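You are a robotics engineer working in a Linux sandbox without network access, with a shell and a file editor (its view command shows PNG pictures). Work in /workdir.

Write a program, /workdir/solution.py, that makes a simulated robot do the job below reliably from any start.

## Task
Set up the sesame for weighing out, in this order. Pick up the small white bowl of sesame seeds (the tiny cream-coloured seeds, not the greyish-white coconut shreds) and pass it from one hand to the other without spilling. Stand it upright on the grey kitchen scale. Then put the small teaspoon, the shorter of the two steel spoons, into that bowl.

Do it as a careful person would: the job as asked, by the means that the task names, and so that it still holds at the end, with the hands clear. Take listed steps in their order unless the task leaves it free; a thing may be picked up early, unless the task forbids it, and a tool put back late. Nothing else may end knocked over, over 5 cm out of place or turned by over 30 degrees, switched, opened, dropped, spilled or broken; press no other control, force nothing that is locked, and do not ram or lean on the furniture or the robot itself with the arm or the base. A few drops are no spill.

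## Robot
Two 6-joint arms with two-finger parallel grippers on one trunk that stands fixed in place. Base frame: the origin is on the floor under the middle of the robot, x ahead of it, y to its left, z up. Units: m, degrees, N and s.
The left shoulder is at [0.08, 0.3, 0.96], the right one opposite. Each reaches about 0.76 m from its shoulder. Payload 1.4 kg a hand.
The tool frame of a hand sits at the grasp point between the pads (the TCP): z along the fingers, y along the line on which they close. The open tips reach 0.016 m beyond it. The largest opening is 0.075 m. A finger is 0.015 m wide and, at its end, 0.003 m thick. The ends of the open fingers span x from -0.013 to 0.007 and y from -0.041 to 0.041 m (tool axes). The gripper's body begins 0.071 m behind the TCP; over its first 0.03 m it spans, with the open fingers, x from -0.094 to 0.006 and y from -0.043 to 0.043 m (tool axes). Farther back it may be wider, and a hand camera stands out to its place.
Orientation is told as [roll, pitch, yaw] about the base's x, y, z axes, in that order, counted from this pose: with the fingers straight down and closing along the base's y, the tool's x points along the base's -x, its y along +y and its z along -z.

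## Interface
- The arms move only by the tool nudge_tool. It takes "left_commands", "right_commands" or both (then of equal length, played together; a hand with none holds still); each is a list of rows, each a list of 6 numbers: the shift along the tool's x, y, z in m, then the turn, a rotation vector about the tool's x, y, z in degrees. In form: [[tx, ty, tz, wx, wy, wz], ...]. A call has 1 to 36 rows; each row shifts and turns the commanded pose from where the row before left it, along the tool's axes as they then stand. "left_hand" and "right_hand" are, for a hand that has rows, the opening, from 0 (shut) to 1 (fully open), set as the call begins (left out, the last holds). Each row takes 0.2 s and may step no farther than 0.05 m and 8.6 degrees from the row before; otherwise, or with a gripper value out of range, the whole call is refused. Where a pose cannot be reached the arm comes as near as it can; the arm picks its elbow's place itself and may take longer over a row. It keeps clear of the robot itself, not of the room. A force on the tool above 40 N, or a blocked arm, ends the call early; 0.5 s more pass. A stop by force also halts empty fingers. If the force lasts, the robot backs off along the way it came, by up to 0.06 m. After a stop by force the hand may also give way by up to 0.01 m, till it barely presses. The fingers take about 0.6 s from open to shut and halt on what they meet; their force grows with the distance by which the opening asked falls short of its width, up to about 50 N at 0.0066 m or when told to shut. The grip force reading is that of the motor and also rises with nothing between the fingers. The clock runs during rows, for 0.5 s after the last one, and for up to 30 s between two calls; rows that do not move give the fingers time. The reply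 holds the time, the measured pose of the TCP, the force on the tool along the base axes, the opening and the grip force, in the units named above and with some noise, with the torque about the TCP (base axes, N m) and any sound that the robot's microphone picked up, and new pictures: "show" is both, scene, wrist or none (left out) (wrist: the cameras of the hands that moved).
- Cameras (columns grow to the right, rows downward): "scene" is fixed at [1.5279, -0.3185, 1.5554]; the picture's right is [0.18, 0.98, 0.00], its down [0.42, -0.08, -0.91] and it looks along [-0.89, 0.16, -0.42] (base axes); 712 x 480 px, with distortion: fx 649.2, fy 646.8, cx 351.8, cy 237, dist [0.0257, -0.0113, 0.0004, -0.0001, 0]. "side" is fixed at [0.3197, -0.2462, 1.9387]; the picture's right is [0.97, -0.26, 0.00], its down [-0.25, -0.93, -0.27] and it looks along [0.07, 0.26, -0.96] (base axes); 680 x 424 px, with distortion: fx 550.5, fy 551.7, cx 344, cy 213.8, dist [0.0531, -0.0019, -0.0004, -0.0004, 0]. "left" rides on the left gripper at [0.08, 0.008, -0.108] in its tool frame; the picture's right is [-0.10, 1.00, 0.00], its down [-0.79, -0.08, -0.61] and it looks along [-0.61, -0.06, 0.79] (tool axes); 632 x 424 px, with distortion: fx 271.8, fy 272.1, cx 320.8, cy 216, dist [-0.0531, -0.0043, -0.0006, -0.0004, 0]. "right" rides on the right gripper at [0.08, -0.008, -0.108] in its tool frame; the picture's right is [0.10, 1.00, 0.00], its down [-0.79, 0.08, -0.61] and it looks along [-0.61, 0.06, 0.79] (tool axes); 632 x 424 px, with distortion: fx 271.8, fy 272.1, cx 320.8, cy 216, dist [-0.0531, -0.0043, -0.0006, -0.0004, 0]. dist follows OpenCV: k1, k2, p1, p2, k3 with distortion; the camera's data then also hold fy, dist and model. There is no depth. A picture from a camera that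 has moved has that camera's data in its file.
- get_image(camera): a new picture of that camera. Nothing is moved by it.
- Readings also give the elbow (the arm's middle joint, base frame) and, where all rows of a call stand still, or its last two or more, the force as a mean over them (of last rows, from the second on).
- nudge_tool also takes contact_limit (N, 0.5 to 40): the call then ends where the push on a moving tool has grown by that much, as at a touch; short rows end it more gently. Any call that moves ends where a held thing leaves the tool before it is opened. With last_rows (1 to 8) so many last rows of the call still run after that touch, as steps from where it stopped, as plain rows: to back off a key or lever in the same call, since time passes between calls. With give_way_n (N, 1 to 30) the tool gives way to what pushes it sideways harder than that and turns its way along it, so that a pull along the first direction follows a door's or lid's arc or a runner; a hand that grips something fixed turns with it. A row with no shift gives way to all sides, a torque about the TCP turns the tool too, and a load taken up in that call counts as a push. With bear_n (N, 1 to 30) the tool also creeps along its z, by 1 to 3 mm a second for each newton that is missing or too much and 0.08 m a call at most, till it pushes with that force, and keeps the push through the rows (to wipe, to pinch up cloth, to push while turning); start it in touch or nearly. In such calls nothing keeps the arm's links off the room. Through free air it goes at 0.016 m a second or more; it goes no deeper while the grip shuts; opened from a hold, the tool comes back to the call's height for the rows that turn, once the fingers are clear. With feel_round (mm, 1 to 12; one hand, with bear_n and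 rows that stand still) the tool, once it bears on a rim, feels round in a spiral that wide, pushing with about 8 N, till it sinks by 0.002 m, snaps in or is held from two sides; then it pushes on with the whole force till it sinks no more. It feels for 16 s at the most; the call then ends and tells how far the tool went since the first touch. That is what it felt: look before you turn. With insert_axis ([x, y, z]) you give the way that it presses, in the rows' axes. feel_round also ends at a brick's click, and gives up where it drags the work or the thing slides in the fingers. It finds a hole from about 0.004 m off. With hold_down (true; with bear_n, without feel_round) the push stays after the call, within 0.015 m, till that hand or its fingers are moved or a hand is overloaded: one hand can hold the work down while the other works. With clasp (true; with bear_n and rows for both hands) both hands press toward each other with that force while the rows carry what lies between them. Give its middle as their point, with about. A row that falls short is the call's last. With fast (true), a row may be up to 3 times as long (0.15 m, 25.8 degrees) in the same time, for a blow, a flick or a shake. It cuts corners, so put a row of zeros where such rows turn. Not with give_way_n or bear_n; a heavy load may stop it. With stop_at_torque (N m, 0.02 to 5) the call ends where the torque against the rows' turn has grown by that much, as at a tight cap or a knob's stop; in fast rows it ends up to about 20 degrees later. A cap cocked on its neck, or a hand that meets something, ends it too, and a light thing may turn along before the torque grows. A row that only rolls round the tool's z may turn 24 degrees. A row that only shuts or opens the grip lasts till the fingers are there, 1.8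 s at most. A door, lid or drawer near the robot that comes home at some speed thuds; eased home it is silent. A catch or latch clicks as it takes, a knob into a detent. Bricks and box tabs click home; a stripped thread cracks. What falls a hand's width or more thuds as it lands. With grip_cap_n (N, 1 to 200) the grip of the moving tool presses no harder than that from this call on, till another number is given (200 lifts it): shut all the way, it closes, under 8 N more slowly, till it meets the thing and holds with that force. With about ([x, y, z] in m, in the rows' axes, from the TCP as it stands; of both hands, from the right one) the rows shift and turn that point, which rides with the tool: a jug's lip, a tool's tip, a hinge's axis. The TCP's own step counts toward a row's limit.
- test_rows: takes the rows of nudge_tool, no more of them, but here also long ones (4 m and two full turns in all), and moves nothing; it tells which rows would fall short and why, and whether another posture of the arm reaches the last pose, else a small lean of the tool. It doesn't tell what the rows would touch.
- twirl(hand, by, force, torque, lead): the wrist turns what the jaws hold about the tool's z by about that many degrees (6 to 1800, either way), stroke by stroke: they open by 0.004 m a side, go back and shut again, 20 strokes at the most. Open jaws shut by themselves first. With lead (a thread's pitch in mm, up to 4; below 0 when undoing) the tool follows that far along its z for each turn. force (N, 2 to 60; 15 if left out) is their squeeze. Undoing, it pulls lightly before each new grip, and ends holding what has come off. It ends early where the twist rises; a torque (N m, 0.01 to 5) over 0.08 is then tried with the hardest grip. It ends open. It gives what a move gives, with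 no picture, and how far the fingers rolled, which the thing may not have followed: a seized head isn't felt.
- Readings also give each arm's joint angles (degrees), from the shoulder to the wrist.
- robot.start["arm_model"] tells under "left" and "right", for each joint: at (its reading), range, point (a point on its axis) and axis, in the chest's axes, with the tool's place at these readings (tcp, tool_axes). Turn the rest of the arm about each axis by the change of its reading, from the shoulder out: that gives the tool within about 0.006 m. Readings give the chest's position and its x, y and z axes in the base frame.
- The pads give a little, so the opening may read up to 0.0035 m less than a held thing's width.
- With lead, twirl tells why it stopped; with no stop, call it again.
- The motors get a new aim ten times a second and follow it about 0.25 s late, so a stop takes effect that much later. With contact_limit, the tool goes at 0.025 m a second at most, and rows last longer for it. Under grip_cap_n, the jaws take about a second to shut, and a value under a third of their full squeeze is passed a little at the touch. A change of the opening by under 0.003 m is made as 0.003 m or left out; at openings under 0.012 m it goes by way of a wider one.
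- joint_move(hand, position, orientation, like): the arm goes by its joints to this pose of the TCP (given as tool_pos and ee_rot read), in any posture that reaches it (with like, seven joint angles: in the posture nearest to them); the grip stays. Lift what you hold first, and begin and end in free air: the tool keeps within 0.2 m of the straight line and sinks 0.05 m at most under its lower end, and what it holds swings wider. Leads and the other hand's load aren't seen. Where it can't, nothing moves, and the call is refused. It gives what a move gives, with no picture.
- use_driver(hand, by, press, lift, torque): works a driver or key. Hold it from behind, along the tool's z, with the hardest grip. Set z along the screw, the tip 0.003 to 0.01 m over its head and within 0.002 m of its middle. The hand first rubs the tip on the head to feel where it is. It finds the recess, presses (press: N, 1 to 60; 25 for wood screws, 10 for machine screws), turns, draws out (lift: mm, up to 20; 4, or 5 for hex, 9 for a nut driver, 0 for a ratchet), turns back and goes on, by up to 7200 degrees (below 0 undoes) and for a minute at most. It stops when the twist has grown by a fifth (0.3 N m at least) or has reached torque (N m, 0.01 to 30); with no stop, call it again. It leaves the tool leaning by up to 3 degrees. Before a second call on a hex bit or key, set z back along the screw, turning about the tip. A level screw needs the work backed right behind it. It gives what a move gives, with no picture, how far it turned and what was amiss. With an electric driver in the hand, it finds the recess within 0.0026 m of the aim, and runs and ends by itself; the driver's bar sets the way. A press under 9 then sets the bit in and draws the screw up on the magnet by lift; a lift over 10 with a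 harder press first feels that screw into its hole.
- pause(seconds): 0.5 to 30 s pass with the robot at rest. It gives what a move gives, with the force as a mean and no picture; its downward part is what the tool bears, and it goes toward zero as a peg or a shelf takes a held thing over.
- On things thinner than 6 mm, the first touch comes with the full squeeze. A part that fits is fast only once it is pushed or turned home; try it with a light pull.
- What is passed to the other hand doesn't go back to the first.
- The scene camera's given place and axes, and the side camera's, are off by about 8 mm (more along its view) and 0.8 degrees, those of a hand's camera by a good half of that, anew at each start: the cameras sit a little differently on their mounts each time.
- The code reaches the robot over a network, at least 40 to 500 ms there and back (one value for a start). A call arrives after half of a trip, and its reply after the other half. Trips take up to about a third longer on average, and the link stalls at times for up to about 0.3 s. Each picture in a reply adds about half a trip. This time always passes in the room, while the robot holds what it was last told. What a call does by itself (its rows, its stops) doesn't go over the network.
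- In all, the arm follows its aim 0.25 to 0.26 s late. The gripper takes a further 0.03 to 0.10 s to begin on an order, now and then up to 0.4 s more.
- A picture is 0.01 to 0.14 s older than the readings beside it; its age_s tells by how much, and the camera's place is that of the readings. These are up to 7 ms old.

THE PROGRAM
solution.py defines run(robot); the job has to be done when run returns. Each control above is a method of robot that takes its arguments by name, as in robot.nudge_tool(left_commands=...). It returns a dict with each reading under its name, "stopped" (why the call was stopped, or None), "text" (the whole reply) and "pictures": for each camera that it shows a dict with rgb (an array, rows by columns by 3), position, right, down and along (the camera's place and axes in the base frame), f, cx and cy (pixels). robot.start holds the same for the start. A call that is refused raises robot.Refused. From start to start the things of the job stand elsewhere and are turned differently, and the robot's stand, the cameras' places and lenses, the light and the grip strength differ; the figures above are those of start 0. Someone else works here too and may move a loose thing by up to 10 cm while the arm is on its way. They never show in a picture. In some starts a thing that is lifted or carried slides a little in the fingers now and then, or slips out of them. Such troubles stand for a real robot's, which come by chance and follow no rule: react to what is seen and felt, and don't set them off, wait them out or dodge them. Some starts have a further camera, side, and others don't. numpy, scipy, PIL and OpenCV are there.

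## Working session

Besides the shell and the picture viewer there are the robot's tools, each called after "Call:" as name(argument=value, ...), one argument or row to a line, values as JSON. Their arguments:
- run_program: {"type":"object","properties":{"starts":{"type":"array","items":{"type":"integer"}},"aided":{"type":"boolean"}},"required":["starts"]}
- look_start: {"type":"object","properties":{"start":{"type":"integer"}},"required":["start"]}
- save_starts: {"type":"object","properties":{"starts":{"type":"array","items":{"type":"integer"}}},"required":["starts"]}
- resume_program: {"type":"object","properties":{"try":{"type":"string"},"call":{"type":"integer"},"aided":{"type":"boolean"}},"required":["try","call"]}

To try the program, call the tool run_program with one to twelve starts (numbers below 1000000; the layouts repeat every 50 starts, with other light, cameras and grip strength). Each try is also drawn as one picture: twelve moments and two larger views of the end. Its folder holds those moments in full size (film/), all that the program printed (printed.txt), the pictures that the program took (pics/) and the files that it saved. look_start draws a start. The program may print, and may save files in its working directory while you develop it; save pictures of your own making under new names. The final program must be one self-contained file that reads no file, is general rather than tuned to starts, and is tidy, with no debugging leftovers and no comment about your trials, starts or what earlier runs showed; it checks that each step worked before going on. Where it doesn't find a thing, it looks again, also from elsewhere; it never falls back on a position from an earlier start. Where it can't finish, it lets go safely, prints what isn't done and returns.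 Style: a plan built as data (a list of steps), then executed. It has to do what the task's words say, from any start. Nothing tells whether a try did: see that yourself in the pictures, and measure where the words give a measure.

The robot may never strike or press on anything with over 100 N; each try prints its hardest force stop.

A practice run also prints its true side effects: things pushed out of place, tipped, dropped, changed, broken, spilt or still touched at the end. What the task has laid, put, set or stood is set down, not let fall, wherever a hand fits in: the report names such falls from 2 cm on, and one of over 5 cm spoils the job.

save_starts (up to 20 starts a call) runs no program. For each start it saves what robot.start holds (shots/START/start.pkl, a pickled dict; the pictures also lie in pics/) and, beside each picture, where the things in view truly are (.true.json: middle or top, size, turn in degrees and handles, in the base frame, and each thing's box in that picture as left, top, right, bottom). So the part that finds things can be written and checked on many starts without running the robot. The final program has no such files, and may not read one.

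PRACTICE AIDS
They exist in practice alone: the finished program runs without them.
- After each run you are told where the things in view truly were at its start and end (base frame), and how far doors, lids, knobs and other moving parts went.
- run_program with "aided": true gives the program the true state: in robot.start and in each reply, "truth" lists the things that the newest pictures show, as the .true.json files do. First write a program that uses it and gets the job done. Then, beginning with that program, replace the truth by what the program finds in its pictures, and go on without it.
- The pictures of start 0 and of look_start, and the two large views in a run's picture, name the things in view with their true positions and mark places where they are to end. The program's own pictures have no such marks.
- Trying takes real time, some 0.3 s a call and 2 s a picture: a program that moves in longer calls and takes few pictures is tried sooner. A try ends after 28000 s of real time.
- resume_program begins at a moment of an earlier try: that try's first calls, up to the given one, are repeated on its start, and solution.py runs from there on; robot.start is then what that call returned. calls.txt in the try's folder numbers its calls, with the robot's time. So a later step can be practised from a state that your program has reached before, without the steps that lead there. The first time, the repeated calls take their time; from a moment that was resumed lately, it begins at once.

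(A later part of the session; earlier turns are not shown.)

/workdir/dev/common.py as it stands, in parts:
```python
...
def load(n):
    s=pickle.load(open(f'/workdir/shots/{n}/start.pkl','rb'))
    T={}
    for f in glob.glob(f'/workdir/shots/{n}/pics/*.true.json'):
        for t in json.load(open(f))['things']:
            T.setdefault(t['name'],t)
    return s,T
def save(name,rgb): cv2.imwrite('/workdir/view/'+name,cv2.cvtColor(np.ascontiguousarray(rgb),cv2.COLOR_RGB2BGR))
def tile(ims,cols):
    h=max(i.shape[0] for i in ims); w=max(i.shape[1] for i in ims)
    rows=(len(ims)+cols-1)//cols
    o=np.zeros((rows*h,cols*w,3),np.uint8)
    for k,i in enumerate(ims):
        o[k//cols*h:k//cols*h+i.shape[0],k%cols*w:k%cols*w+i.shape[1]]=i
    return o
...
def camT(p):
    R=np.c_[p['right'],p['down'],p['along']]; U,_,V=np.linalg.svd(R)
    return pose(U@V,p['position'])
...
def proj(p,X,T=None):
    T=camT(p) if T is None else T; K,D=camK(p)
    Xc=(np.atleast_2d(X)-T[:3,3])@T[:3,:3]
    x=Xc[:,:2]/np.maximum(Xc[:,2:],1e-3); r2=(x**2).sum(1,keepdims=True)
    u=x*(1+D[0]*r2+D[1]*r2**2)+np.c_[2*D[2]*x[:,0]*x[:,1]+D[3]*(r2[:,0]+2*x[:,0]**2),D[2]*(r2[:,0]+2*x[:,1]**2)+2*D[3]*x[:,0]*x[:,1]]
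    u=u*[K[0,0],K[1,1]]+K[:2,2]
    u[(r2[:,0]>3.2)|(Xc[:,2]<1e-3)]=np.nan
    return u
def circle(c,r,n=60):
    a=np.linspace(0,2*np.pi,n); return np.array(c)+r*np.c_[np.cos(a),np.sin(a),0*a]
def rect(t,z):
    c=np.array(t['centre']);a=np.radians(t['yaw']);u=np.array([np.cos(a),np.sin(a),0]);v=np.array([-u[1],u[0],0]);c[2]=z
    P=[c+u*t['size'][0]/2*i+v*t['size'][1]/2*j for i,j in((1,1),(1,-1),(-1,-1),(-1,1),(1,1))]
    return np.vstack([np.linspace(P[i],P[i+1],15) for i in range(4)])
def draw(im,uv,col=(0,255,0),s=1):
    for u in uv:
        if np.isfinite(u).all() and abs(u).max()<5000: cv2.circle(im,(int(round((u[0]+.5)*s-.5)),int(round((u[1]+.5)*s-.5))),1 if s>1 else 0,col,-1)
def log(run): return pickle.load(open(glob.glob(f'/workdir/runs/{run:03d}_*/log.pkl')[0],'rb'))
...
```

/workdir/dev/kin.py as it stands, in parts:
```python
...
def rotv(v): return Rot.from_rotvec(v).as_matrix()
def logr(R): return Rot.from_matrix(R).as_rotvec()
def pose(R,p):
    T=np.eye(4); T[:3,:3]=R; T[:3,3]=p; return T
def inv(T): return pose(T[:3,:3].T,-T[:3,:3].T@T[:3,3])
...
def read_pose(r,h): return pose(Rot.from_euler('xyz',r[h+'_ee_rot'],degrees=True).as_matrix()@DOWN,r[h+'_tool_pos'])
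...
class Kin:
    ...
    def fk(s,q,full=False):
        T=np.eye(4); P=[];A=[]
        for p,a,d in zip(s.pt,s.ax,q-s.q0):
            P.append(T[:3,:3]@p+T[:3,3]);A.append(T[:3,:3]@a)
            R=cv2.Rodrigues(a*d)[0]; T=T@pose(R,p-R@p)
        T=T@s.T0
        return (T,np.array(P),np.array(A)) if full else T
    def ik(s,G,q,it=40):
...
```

```bash
cd /workdir/dev; cat > t2.py <<'EOF'
from reg import *
out=pickle.load(open('/tmp/reg5.pkl','rb')); s,Tr=load(6)
K={h:Kin(s,h) for h in('left','right')}
np.set_printoptions(precision=2,suppress=True,linewidth=160)
D=[]
for c,r,p,g in out:
    q=np.radians(np.array(r[c+'_joint angles'])[J]); T,P,A=K[c].fk(q,True); R=read_pose(r,c)
    com=T[:3,:3]@[-.044,0,-.13]+T[:3,3]
    tau=np.array([np.cross(com-P[j],[0,0,-9.81])@A[j] for j in range(6)])
    D.append((c,q,R,camT(p),g[0],tau,np.linalg.norm(T[:3,3]-R[:3,3])))
print('fk err max',max(d[-1] for d in D))
print(inv(D[0][2])@D[0][3])
def model(x,d):
    o=6+(0 if d[0]=='left' else 18); c,q,R,C,Ct,tau,_=d
    dq=x[o:o+6]+x[o+12:o+18]*np.tanh(tau/.02)
    T=K[c].fk(q+dq)@inv(K[c].fk(q))@R
    return T@pose(rotv(x[o+9:o+12]),x[o+6:o+9])@inv(R)@C
def W(x,C):
    c=np.array([.5,0,.9]); R=rotv(x[3:6]); p=R@(C[:3,3]-c)*(1+x[42])+c+x[:3]
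    return pose(R@C[:3,:3],p)
def res(x):
    o=[]
    for d in D:
        M=model(x,d); Ct=W(x,d[4]); o+=[*(M[:3,3]-Ct[:3,3])*1000,*np.degrees(logr(M[:3,:3]@Ct[:3,:3].T))*5]
    sig=np.r_[[.01]*3,[.02]*3,np.tile(np.r_[[.04]*6,[.005]*3,[.01]*3,[1e-5,1e-5,1e-5,.03,.03,.03]],2),.02]
    return np.r_[o,x/sig]
f=least_squares(res,np.zeros(43),loss='soft_l1',x_scale=.01); x=f.x
print('world',x[:3]*1000,np.degrees(x[3:6]),x[42])
for o in(6,24): print('dq',np.degrees(x[o:o+6]),'he',x[o+6:o+9]*1000,np.degrees(x[o+9:o+12]),'bl',np.degrees(x[o+12:o+18]))
for d,e in zip(D,f.fun[:6*len(D)].reshape(-1,6)): print(d[0][0],e[:3],e[3:]/5,d[5][3:])
EOF
timeout 500 python3 t2.py
```

```text
fk err max 0.0008879838520805231
[[ 0.1  -0.79 -0.61  0.08]
 [ 1.    0.08  0.06 -0.01]
 [-0.   -0.61  0.79 -0.11]
 [ 0.    0.    0.    1.  ]]
world [-12.77   8.36   4.46] [0.27 0.36 0.99] -0.011270160900247354
dq [-1.51  0.32 -0.35  4.27 -0.9  -0.94] he [-2.55  1.69 -3.91] [-0.05 -0.07  0.05] bl [-0.    0.   -0.    1.51  0.02  0.64]
dq [ 1.14  0.05 -0.29  1.52 -0.03  1.47] he [-1.63  1.09 -3.59] [-0.4  -0.28  0.06] bl [ 0.    0.   -0.    0.78  0.01 -0.12]
r [-0.48  1.24  1.62] [-0.16  0.14 -0.07] [ 0.35  0.01 -0.  ]
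l [-0.65 -0.24 -0.24] [ 0.04 -0.   -0.1 ] [ 0.35  0.01 -0.  ]
l [-0.76 -1.73 -0.89] [ 0.27  0.04 -0.03] [ 0.52 -0.07 -0.  ]
l [ 0.25 -0.69  0.43] [-0.13  0.05 -0.22] [ 0.74  0.04 -0.  ]
l [-0.48 -1.35  1.6 ] [ 0.02 -0.13 -0.03] [ 0.73 -0.    0.  ]
l [ 0.24  0.58 -0.25] [-0.16  0.03  0.13] [ 0.55  0.06 -0.  ]
l [ 0.01  0.24 -0.11] [ 0.02 -0.1   0.13] [0.42 0.07 0.  ]
l [-0.55  0.03  0.15] [0.09 0.09 0.13] [0.55 0.04 0.  ]
l [ 0.92 -1.28  0.14] [-0.04 -0.08 -0.2 ] [0.81 0.01 0.  ]
l [0.5  0.73 0.09] [-0.02  0.13  0.2 ] [ 0.35  0.02 -0.  ]
l [-0.45 -0.58  0.51] [ 0.01 -0.03 -0.05] [ 0.65 -0.05 -0.  ]
l [ 0.77 -0.12  0.16] [-0.05  0.14  0.16] [ 0.42 -0.01 -0.  ]
l [6.5  0.53 5.58] [ 0.01 -0.15 -0.08] [0.63 0.14 0.  ]
l [ -1.32   0.1  -15.56] [ 1.84  3.21 -0.12] [0.38 0.03 0.  ]
l [ 0.79  1.62 -0.51] [-0.11 -0.06  0.15] [ 0.57  0.12 -0.  ]
l [-1.04 -0.46 -0.08] [0.19 0.1  0.02] [ 0.37  0.01 -0.  ]
r [ 0.73  0.13 -0.89] [ 0.    0.17 -0.11] [ 0.68 -0.14 -0.  ]
r [ 0.86 -0.28  0.52] [ 0.12  0.22 -0.12] [ 0.36  0.1  -0.  ]
r [-0.45  0.86 -0.1 ] [ 0.06 -0.02  0.04] [ 0.44  0.04 -0.  ]
r [ 0.06 -0.44  0.56] [-0.01  0.08  0.04] [ 0.5   0.15 -0.  ]
r [-0.26  0.41  0.34] [ 0.04 -0.15  0.11] [ 0.79 -0.03 -0.  ]
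r [-0.2  -0.69 -0.65] [0.26 0.   0.11] [ 0.73  0.03 -0.  ]
r [-0.38 -0.31 -0.77] [-0.08 -0.22 -0.09] [ 0.69  0.09 -0.  ]
r [ 0.3   0.49 -0.06] [0.06 0.1  0.03] [ 0.52  0.02 -0.  ]
r [ 0.29 -1.02 -0.1 ] [-0.1  -0.11 -0.04] [ 0.63  0.01 -0.  ]
r [-0.25  0.85 -0.5 ] [-0.1  -0.16  0.06] [ 0.67  0.13 -0.  ]
r [-0.2   0.81 -1.2 ] [ 0.11 -0.02  0.13] [ 0.61  0.13 -0.  ]
r [ 0.34 -0.11 -0.48] [0.06 0.06 0.17] [ 0.55 -0.02 -0.  ]
r [ 0.45 -0.58  0.37] [ 0.04 -0.06 -0.17] [ 0.58  0.07 -0.  ]
r [-0.47  1.31  1.71] [-0.3   0.19 -0.1 ] [ 0.37  0.01 -0.  ]
```

```bash
cd /workdir/dev; cat >> t2.py <<'EOF'
print()
ims=[]
for k in (11,12,13,14):
    c,r,p,g=out[k]; d=D[k]; Ct=W(x,d[4]); M=model(x,d); o=6
    X=pose(rotv(x[o+9:o+12]),x[o+6:o+9])@inv(d[2])@d[3]
    q1,_=K[c].ik(Ct@inv(X),d[1]); q2,_=K[c].ik(M@inv(X),d[1])
    print(k,p['age_s'],np.degrees(d[1]),np.degrees(q1-q2),r['text'].count('reach'))
    im=p['rgb'].copy(); draw(im,g[3],(0,255,0)); draw(im,proj(p,rect(Tr['kitchen scale'],.918),Ct),(0,255,0));draw(im,proj(p,rect(Tr['kitchen scale'],.918),M),(255,0,255));draw(im,proj(p,circle([.687,.014,.949],.057,100),Ct),(0,255,0));draw(im,proj(p,circle([.687,.014,.949],.057,100),M),(255,0,255)); ims.append(im)
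save('a.png',tile(ims[1:3],2))
print(out[13][1]['text'])
EOF
timeout 500 python3 t2.py | tail -32;  sed -n 12,16p ../runs/005_start6/calls.txt | cut -c1-300
```

```text
r [ 0.3   0.49 -0.06] [0.06 0.1  0.03] [ 0.52  0.02 -0.  ]
r [ 0.29 -1.02 -0.1 ] [-0.1  -0.11 -0.04] [ 0.63  0.01 -0.  ]
r [-0.25  0.85 -0.5 ] [-0.1  -0.16  0.06] [ 0.67  0.13 -0.  ]
r [-0.2   0.81 -1.2 ] [ 0.11 -0.02  0.13] [ 0.61  0.13 -0.  ]
r [ 0.34 -0.11 -0.48] [0.06 0.06 0.17] [ 0.55 -0.02 -0.  ]
r [ 0.45 -0.58  0.37] [ 0.04 -0.06 -0.17] [ 0.58  0.07 -0.  ]
r [-0.47  1.31  1.71] [-0.3   0.19 -0.1 ] [ 0.37  0.01 -0.  ]

11 0.034 [37.6 23.2 61.6 72.3 92.1 68.2] [ 0.09 -0.16  0.21 -0.14  0.1  -0.1 ] 0
12 0.041 [   6.7   40.9   29.3   72.    59.6 -100.1] [ 0.16 -4.86  9.95 -5.06  0.11  0.25] 0
13 0.04 [ 36.9  22.   58.3  79.1  84.3 -73. ] [-0.04 -0.39 -2.9  -0.4   0.36 -0.03] 0
14 0.03 [ 9.8 31.8 58.6 57.  66.7 25.7] [ 0.27 -0.02 -0.08  0.16  0.14  0.07] 0
time_s: 57.8
left_tool_pos: [0.4141, 0.0657, 1.0724]
left_ee_rot: [18.3, -11.1, -112.8]
left_contact_force: [6.1, -3.4, 4.4]
left_moment: [-0.04, -0.02, -0.07]
left_opening: 0.075
left_gripper_force: 0.1
left_joint angles: [36.9, 22.0, 0.0, 58.3, 79.1, 84.3, -73.0]
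left_elbow: [0.1551, 0.229, 1.205]
right_tool_pos: [0.3603, -0.3296, 1.0776]
right_ee_rot: [-0.2, -19.3, -0.2]
right_contact_force: [0.3, -0.1, 0.0]
right_moment: [-0.05, 0.02, -0.06]
right_opening: 0.075
right_gripper_force: 0.1
right_joint angles: [-5.7, 2.3, 0.0, 79.4, 79.2, 88.4, -5.2]
right_elbow: [0.0901, -0.3032, 1.224]
left joints allow a turn about the tool's z of: [40.0, -200.0]
chest position: [-0.0001, -0.0, 0.96]
chest axes: [[1.0, 0.0, 0.0], [0.0, 1.0, 0.0], [0.0, 0.0, 1.0]]
12 43.5 s nudge_tool
13 51.8 s nudge_tool
14 54.8 s nudge_tool
15 57.8 s nudge_tool
16 64.4 s nudge_tool
```

View /workdir/view/a.png

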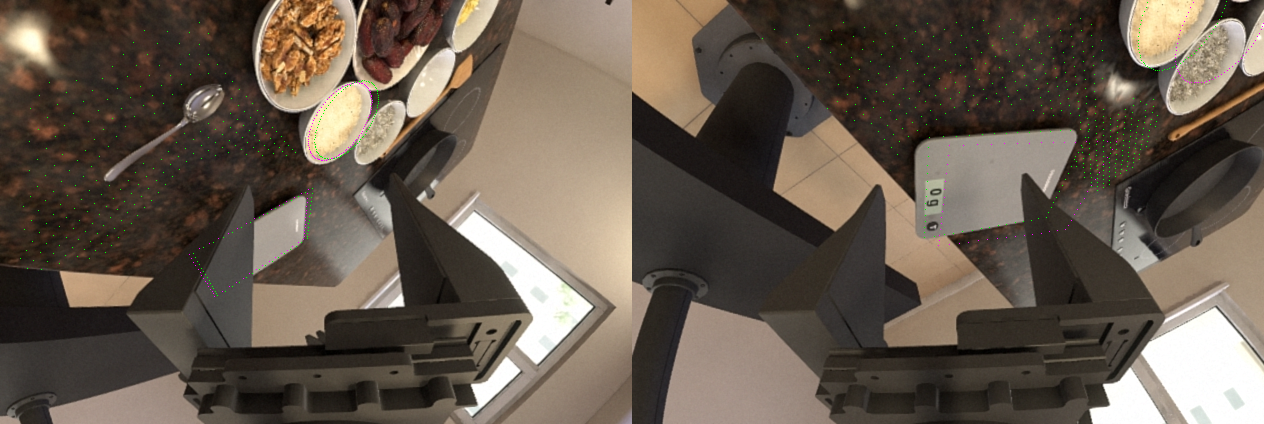

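```bash
cd /workdir/dev
cat > t3.py <<'EOF'
from common import *
ims=[]
for h in('left','right'):
    acc=0;acc2=0
    for n in range(40):
        s,T=load(n);p=s['pictures'][h]; X=inv(read_pose(s,h))@camT(p)
        ys=np.arange(-.09,.09,.00025);zs=np.arange(.03,-.085,-.00025)
        G=np.stack(np.meshgrid(zs,ys,indexing='ij'),-1); P=np.dstack([np.full(G.shape[:2],.007),G[...,1],G[...,0]])
        uv=proj(p,P.reshape(-1,3),X).reshape(*G.shape[:2],2).astype(np.float32)
        im=cv2.remap(p['rgb'],uv[...,0],uv[...,1],cv2.INTER_CUBIC)
        if n==3: one=im
        acc=acc+im/40.;acc2=acc2+p['rgb']/40.
    print(np.round(X,4))
    for a in(acc,one):
        a=np.clip(255*(a/160.)**.7,0,255).astype(np.uint8)
        for y in np.arange(-.08,.081,.01): a[::4,int(round((y+.09)/.00025))]=(0,255,0) if abs(y)>1e-6 else (255,0,0)
        for z in np.arange(-.08,.021,.01): a[int(round((.03-z)/.00025)),::4]=(0,255,0) if abs(z)>1e-6 else (255,0,0)
        ims.append(a)
save('a.png',tile(ims,2))
EOF
timeout 300 python3 t3.py
```

```text
[[-9.900e-02 -7.872e-01 -6.087e-01  8.030e-02]
 [ 9.951e-01 -7.790e-02 -6.110e-02  8.000e-03]
 [ 6.000e-04 -6.117e-01  7.911e-01 -1.087e-01]
 [ 0.000e+00  0.000e+00  0.000e+00  1.000e+00]]
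[[ 9.700e-02 -7.880e-01 -6.079e-01  8.000e-02]
 [ 9.953e-01  7.660e-02  5.950e-02 -7.200e-03]
 [-3.000e-04 -6.108e-01  7.918e-01 -1.077e-01]
 [ 0.000e+00  0.000e+00  0.000e+00  1.000e+00]]
```

View /workdir/view/a.png

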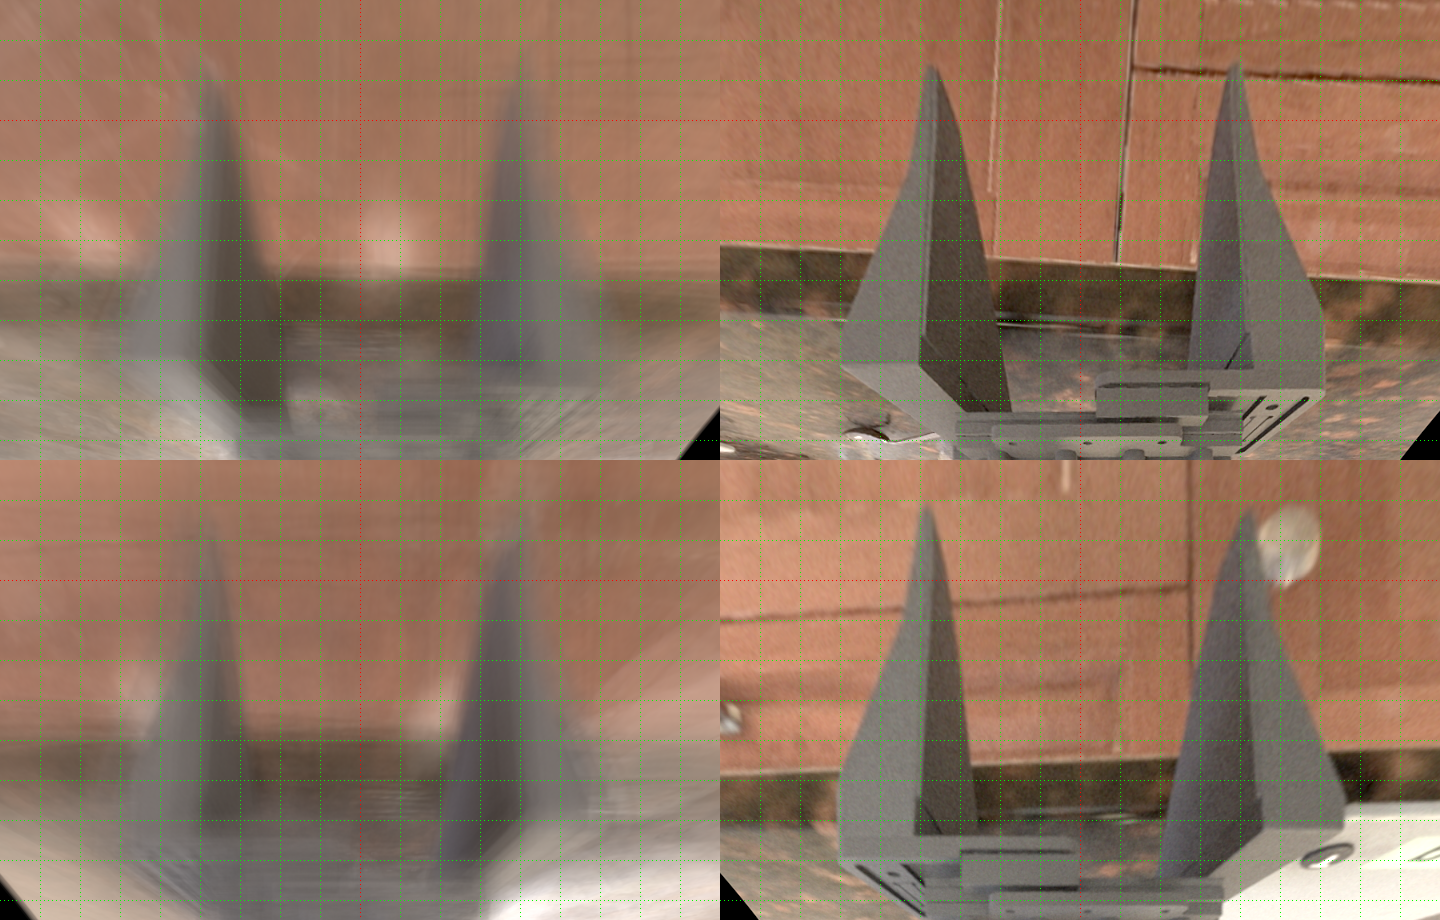

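```bash
cd /workdir/dev; cat > t4.py <<'EOF'
from common import *
from scipy.ndimage import map_coordinates as mc
np.set_printoptions(precision=2,suppress=True,linewidth=170)
zo=np.array([.012,.006,0,-.008,-.016,-.024,-.032,-.040,-.046]); dy=np.interp(-zo,[-.015,0,.015,.03,.047],[.002,.0045,.0085,.014,.0205])
zi=np.array([.012,.008,.004,0,-.005,-.010,-.016,-.022]); xi=np.interp(-zi,[-.014,0,.022],[-.008,-.02,-.045])
tipz=.0155
def model(dy,xi,tipz):
    P=[];D=[]
    for s in(-1,1):
        o=np.c_[0*zo+.007,s*(.0375+dy),zo]; i=np.c_[xi,0*zi+s*.0375,zi]
        P+=[o,i,[[.005,s*.0385,tipz]]]; D+=[np.gradient(o,axis=0),np.gradient(i,axis=0),[[0,.001,0]]]
    return np.vstack(P),np.vstack(D)
data=[]
for h in('left','right'):
    for n in range(40):
        s,T=load(n);p=s['pictures'][h]; X=inv(read_pose(s,h))@camT(p)
        f=cv2.GaussianBlur(np.log(p['rgb'].astype(np.float32)+15),(0,0),1.); f=np.dstack([f.mean(2),2*(f[...,0]-f[...,2])])
        gx=cv2.Sobel(f,-1,1,0)/8;gy=cv2.Sobel(f,-1,0,1)/8
        data.append((p,X,np.stack([(gx*gx).sum(2),(gx*gy).sum(2),(gy*gy).sum(2)])))
def strength(d,P,D):
    p,X,Jt=d; sh=P.shape[:-1]
    uv=proj(p,P.reshape(-1,3),X); t=proj(p,(P+D*.1).reshape(-1,3),X)-uv; t/=np.linalg.norm(t,axis=1,keepdims=True)
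    a,b,c=[mc(j,[uv[:,1],uv[:,0]],order=1) for j in Jt]
    return np.sqrt(np.sqrt(np.maximum(0,a*t[:,1]**2-2*b*t[:,0]*t[:,1]+c*t[:,0]**2))).reshape(sh)
def cube(r,st): a=np.arange(-r,r+st/2,st); return np.stack(np.meshgrid(a,a,a),-1).reshape(-1,3)
ts=np.zeros((80,3))
for it in range(5):
    P,D=model(dy,xi,tipz)
    for k,d in enumerate(data):
        for r,st in(((.009,.001),) if it in(0,2) else ())+((.0012,.0003),):
            C=(ts[k] if r<.005 else 0)+cube(r,st); ts[k]=C[strength(d,P+C[:,None],D).mean(1).argmax()]
    off=np.linspace(-1,1,41); no,ni=len(zo),len(zi)
    M=np.vstack([np.vstack([np.tile([0,s*.002,0],(no,1)),np.tile([.012,0,0],(ni,1)),[[0,0,.003]]]) for s in(-1,1)])
    S=sum(strength(d,P+ts[k]+off[:,None,None]*M,D) for k,d in enumerate(data)); S=S[:,:no+ni+1]+S[:,no+ni+1:]
    b=off[S.argmax(0)]; dy=dy+b[:no]*.002; xi=xi+b[no:no+ni]*.012; tipz+=b[-1]*.003
    print(it,'mean',np.median(ts[:40],0)*1e3,np.median(ts[40:],0)*1e3,'sd',ts.std(0)*1e3,'\n dy',dy*1e3,'\n xi',xi*1e3,'tip',tipz*1e3)
ims=[]
P,D=model(dy,xi,tipz)
for k in (1,3,6,46,52,60):
    p,X,_=data[k]; im=cv2.resize(np.clip(255*(p['rgb']/200.)**.7,0,255).astype(np.uint8),None,fx=2,fy=2,interpolation=cv2.INTER_CUBIC); draw(im,proj(p,P+ts[k],X),s=2); ims.append(im[320:620,220:1080])
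save('a.png',tile(ims,2)); print(ts[6]*1e3,ts[46]*1e3)
EOF
timeout 500 python3 t4.py
```

```text
0 mean [ 1.7   1.   -2.95] [ 1.   -0.3  -1.25] sd [3.77 3.01 4.09] 
 dy [ 2.2   3.3   4.3   5.63  7.97 11.3  14.66 18.22 20.72] 
 xi [-10.31 -13.74 -17.17 -20.   -22.68 -27.76 -31.58 -34.8 ] tip 17.0
1 mean [ 1.7  1.  -2.7] [ 1.3 -0.3 -0.9] sd [3.78 3.02 4.16] 
 dy [ 2.2   3.2   4.3   5.63  7.97 11.3  14.56 18.22 20.72] 
 xi [ -9.71 -13.74 -17.17 -19.4  -22.08 -27.76 -31.58 -34.8 ] tip 17.0
2 mean [ 1.65  1.   -2.55] [ 1.3  -0.3  -0.55] sd [3.68 3.07 4.18] 
 dy [ 2.2   3.2   4.3   5.73  7.97 11.2  14.56 18.22 20.72] 
 xi [ -9.71 -13.74 -16.57 -19.4  -22.08 -27.76 -31.58 -34.2 ] tip 16.85
3 mean [ 1.65  1.   -2.25] [ 1.3  -0.3  -0.55] sd [3.68 3.07 4.17] 
 dy [ 2.2   3.2   4.3   5.73  7.97 11.2  14.56 18.22 20.72] 
 xi [ -9.71 -13.14 -16.57 -19.4  -22.08 -27.16 -31.58 -34.2 ] tip 16.85
4 mean [ 1.65  1.   -2.25] [ 1.3 -0.3 -0.2] sd [3.67 3.07 4.16] 
 dy [ 2.2   3.3   4.3   5.73  7.97 11.3  14.56 18.22 20.72] 
 xi [ -9.71 -13.14 -16.57 -19.4  -22.08 -27.16 -30.98 -34.2 ] tip 16.7
[ 3.7 -0.3 -0.8] [ 1.3 -0.7 -1. ]
```

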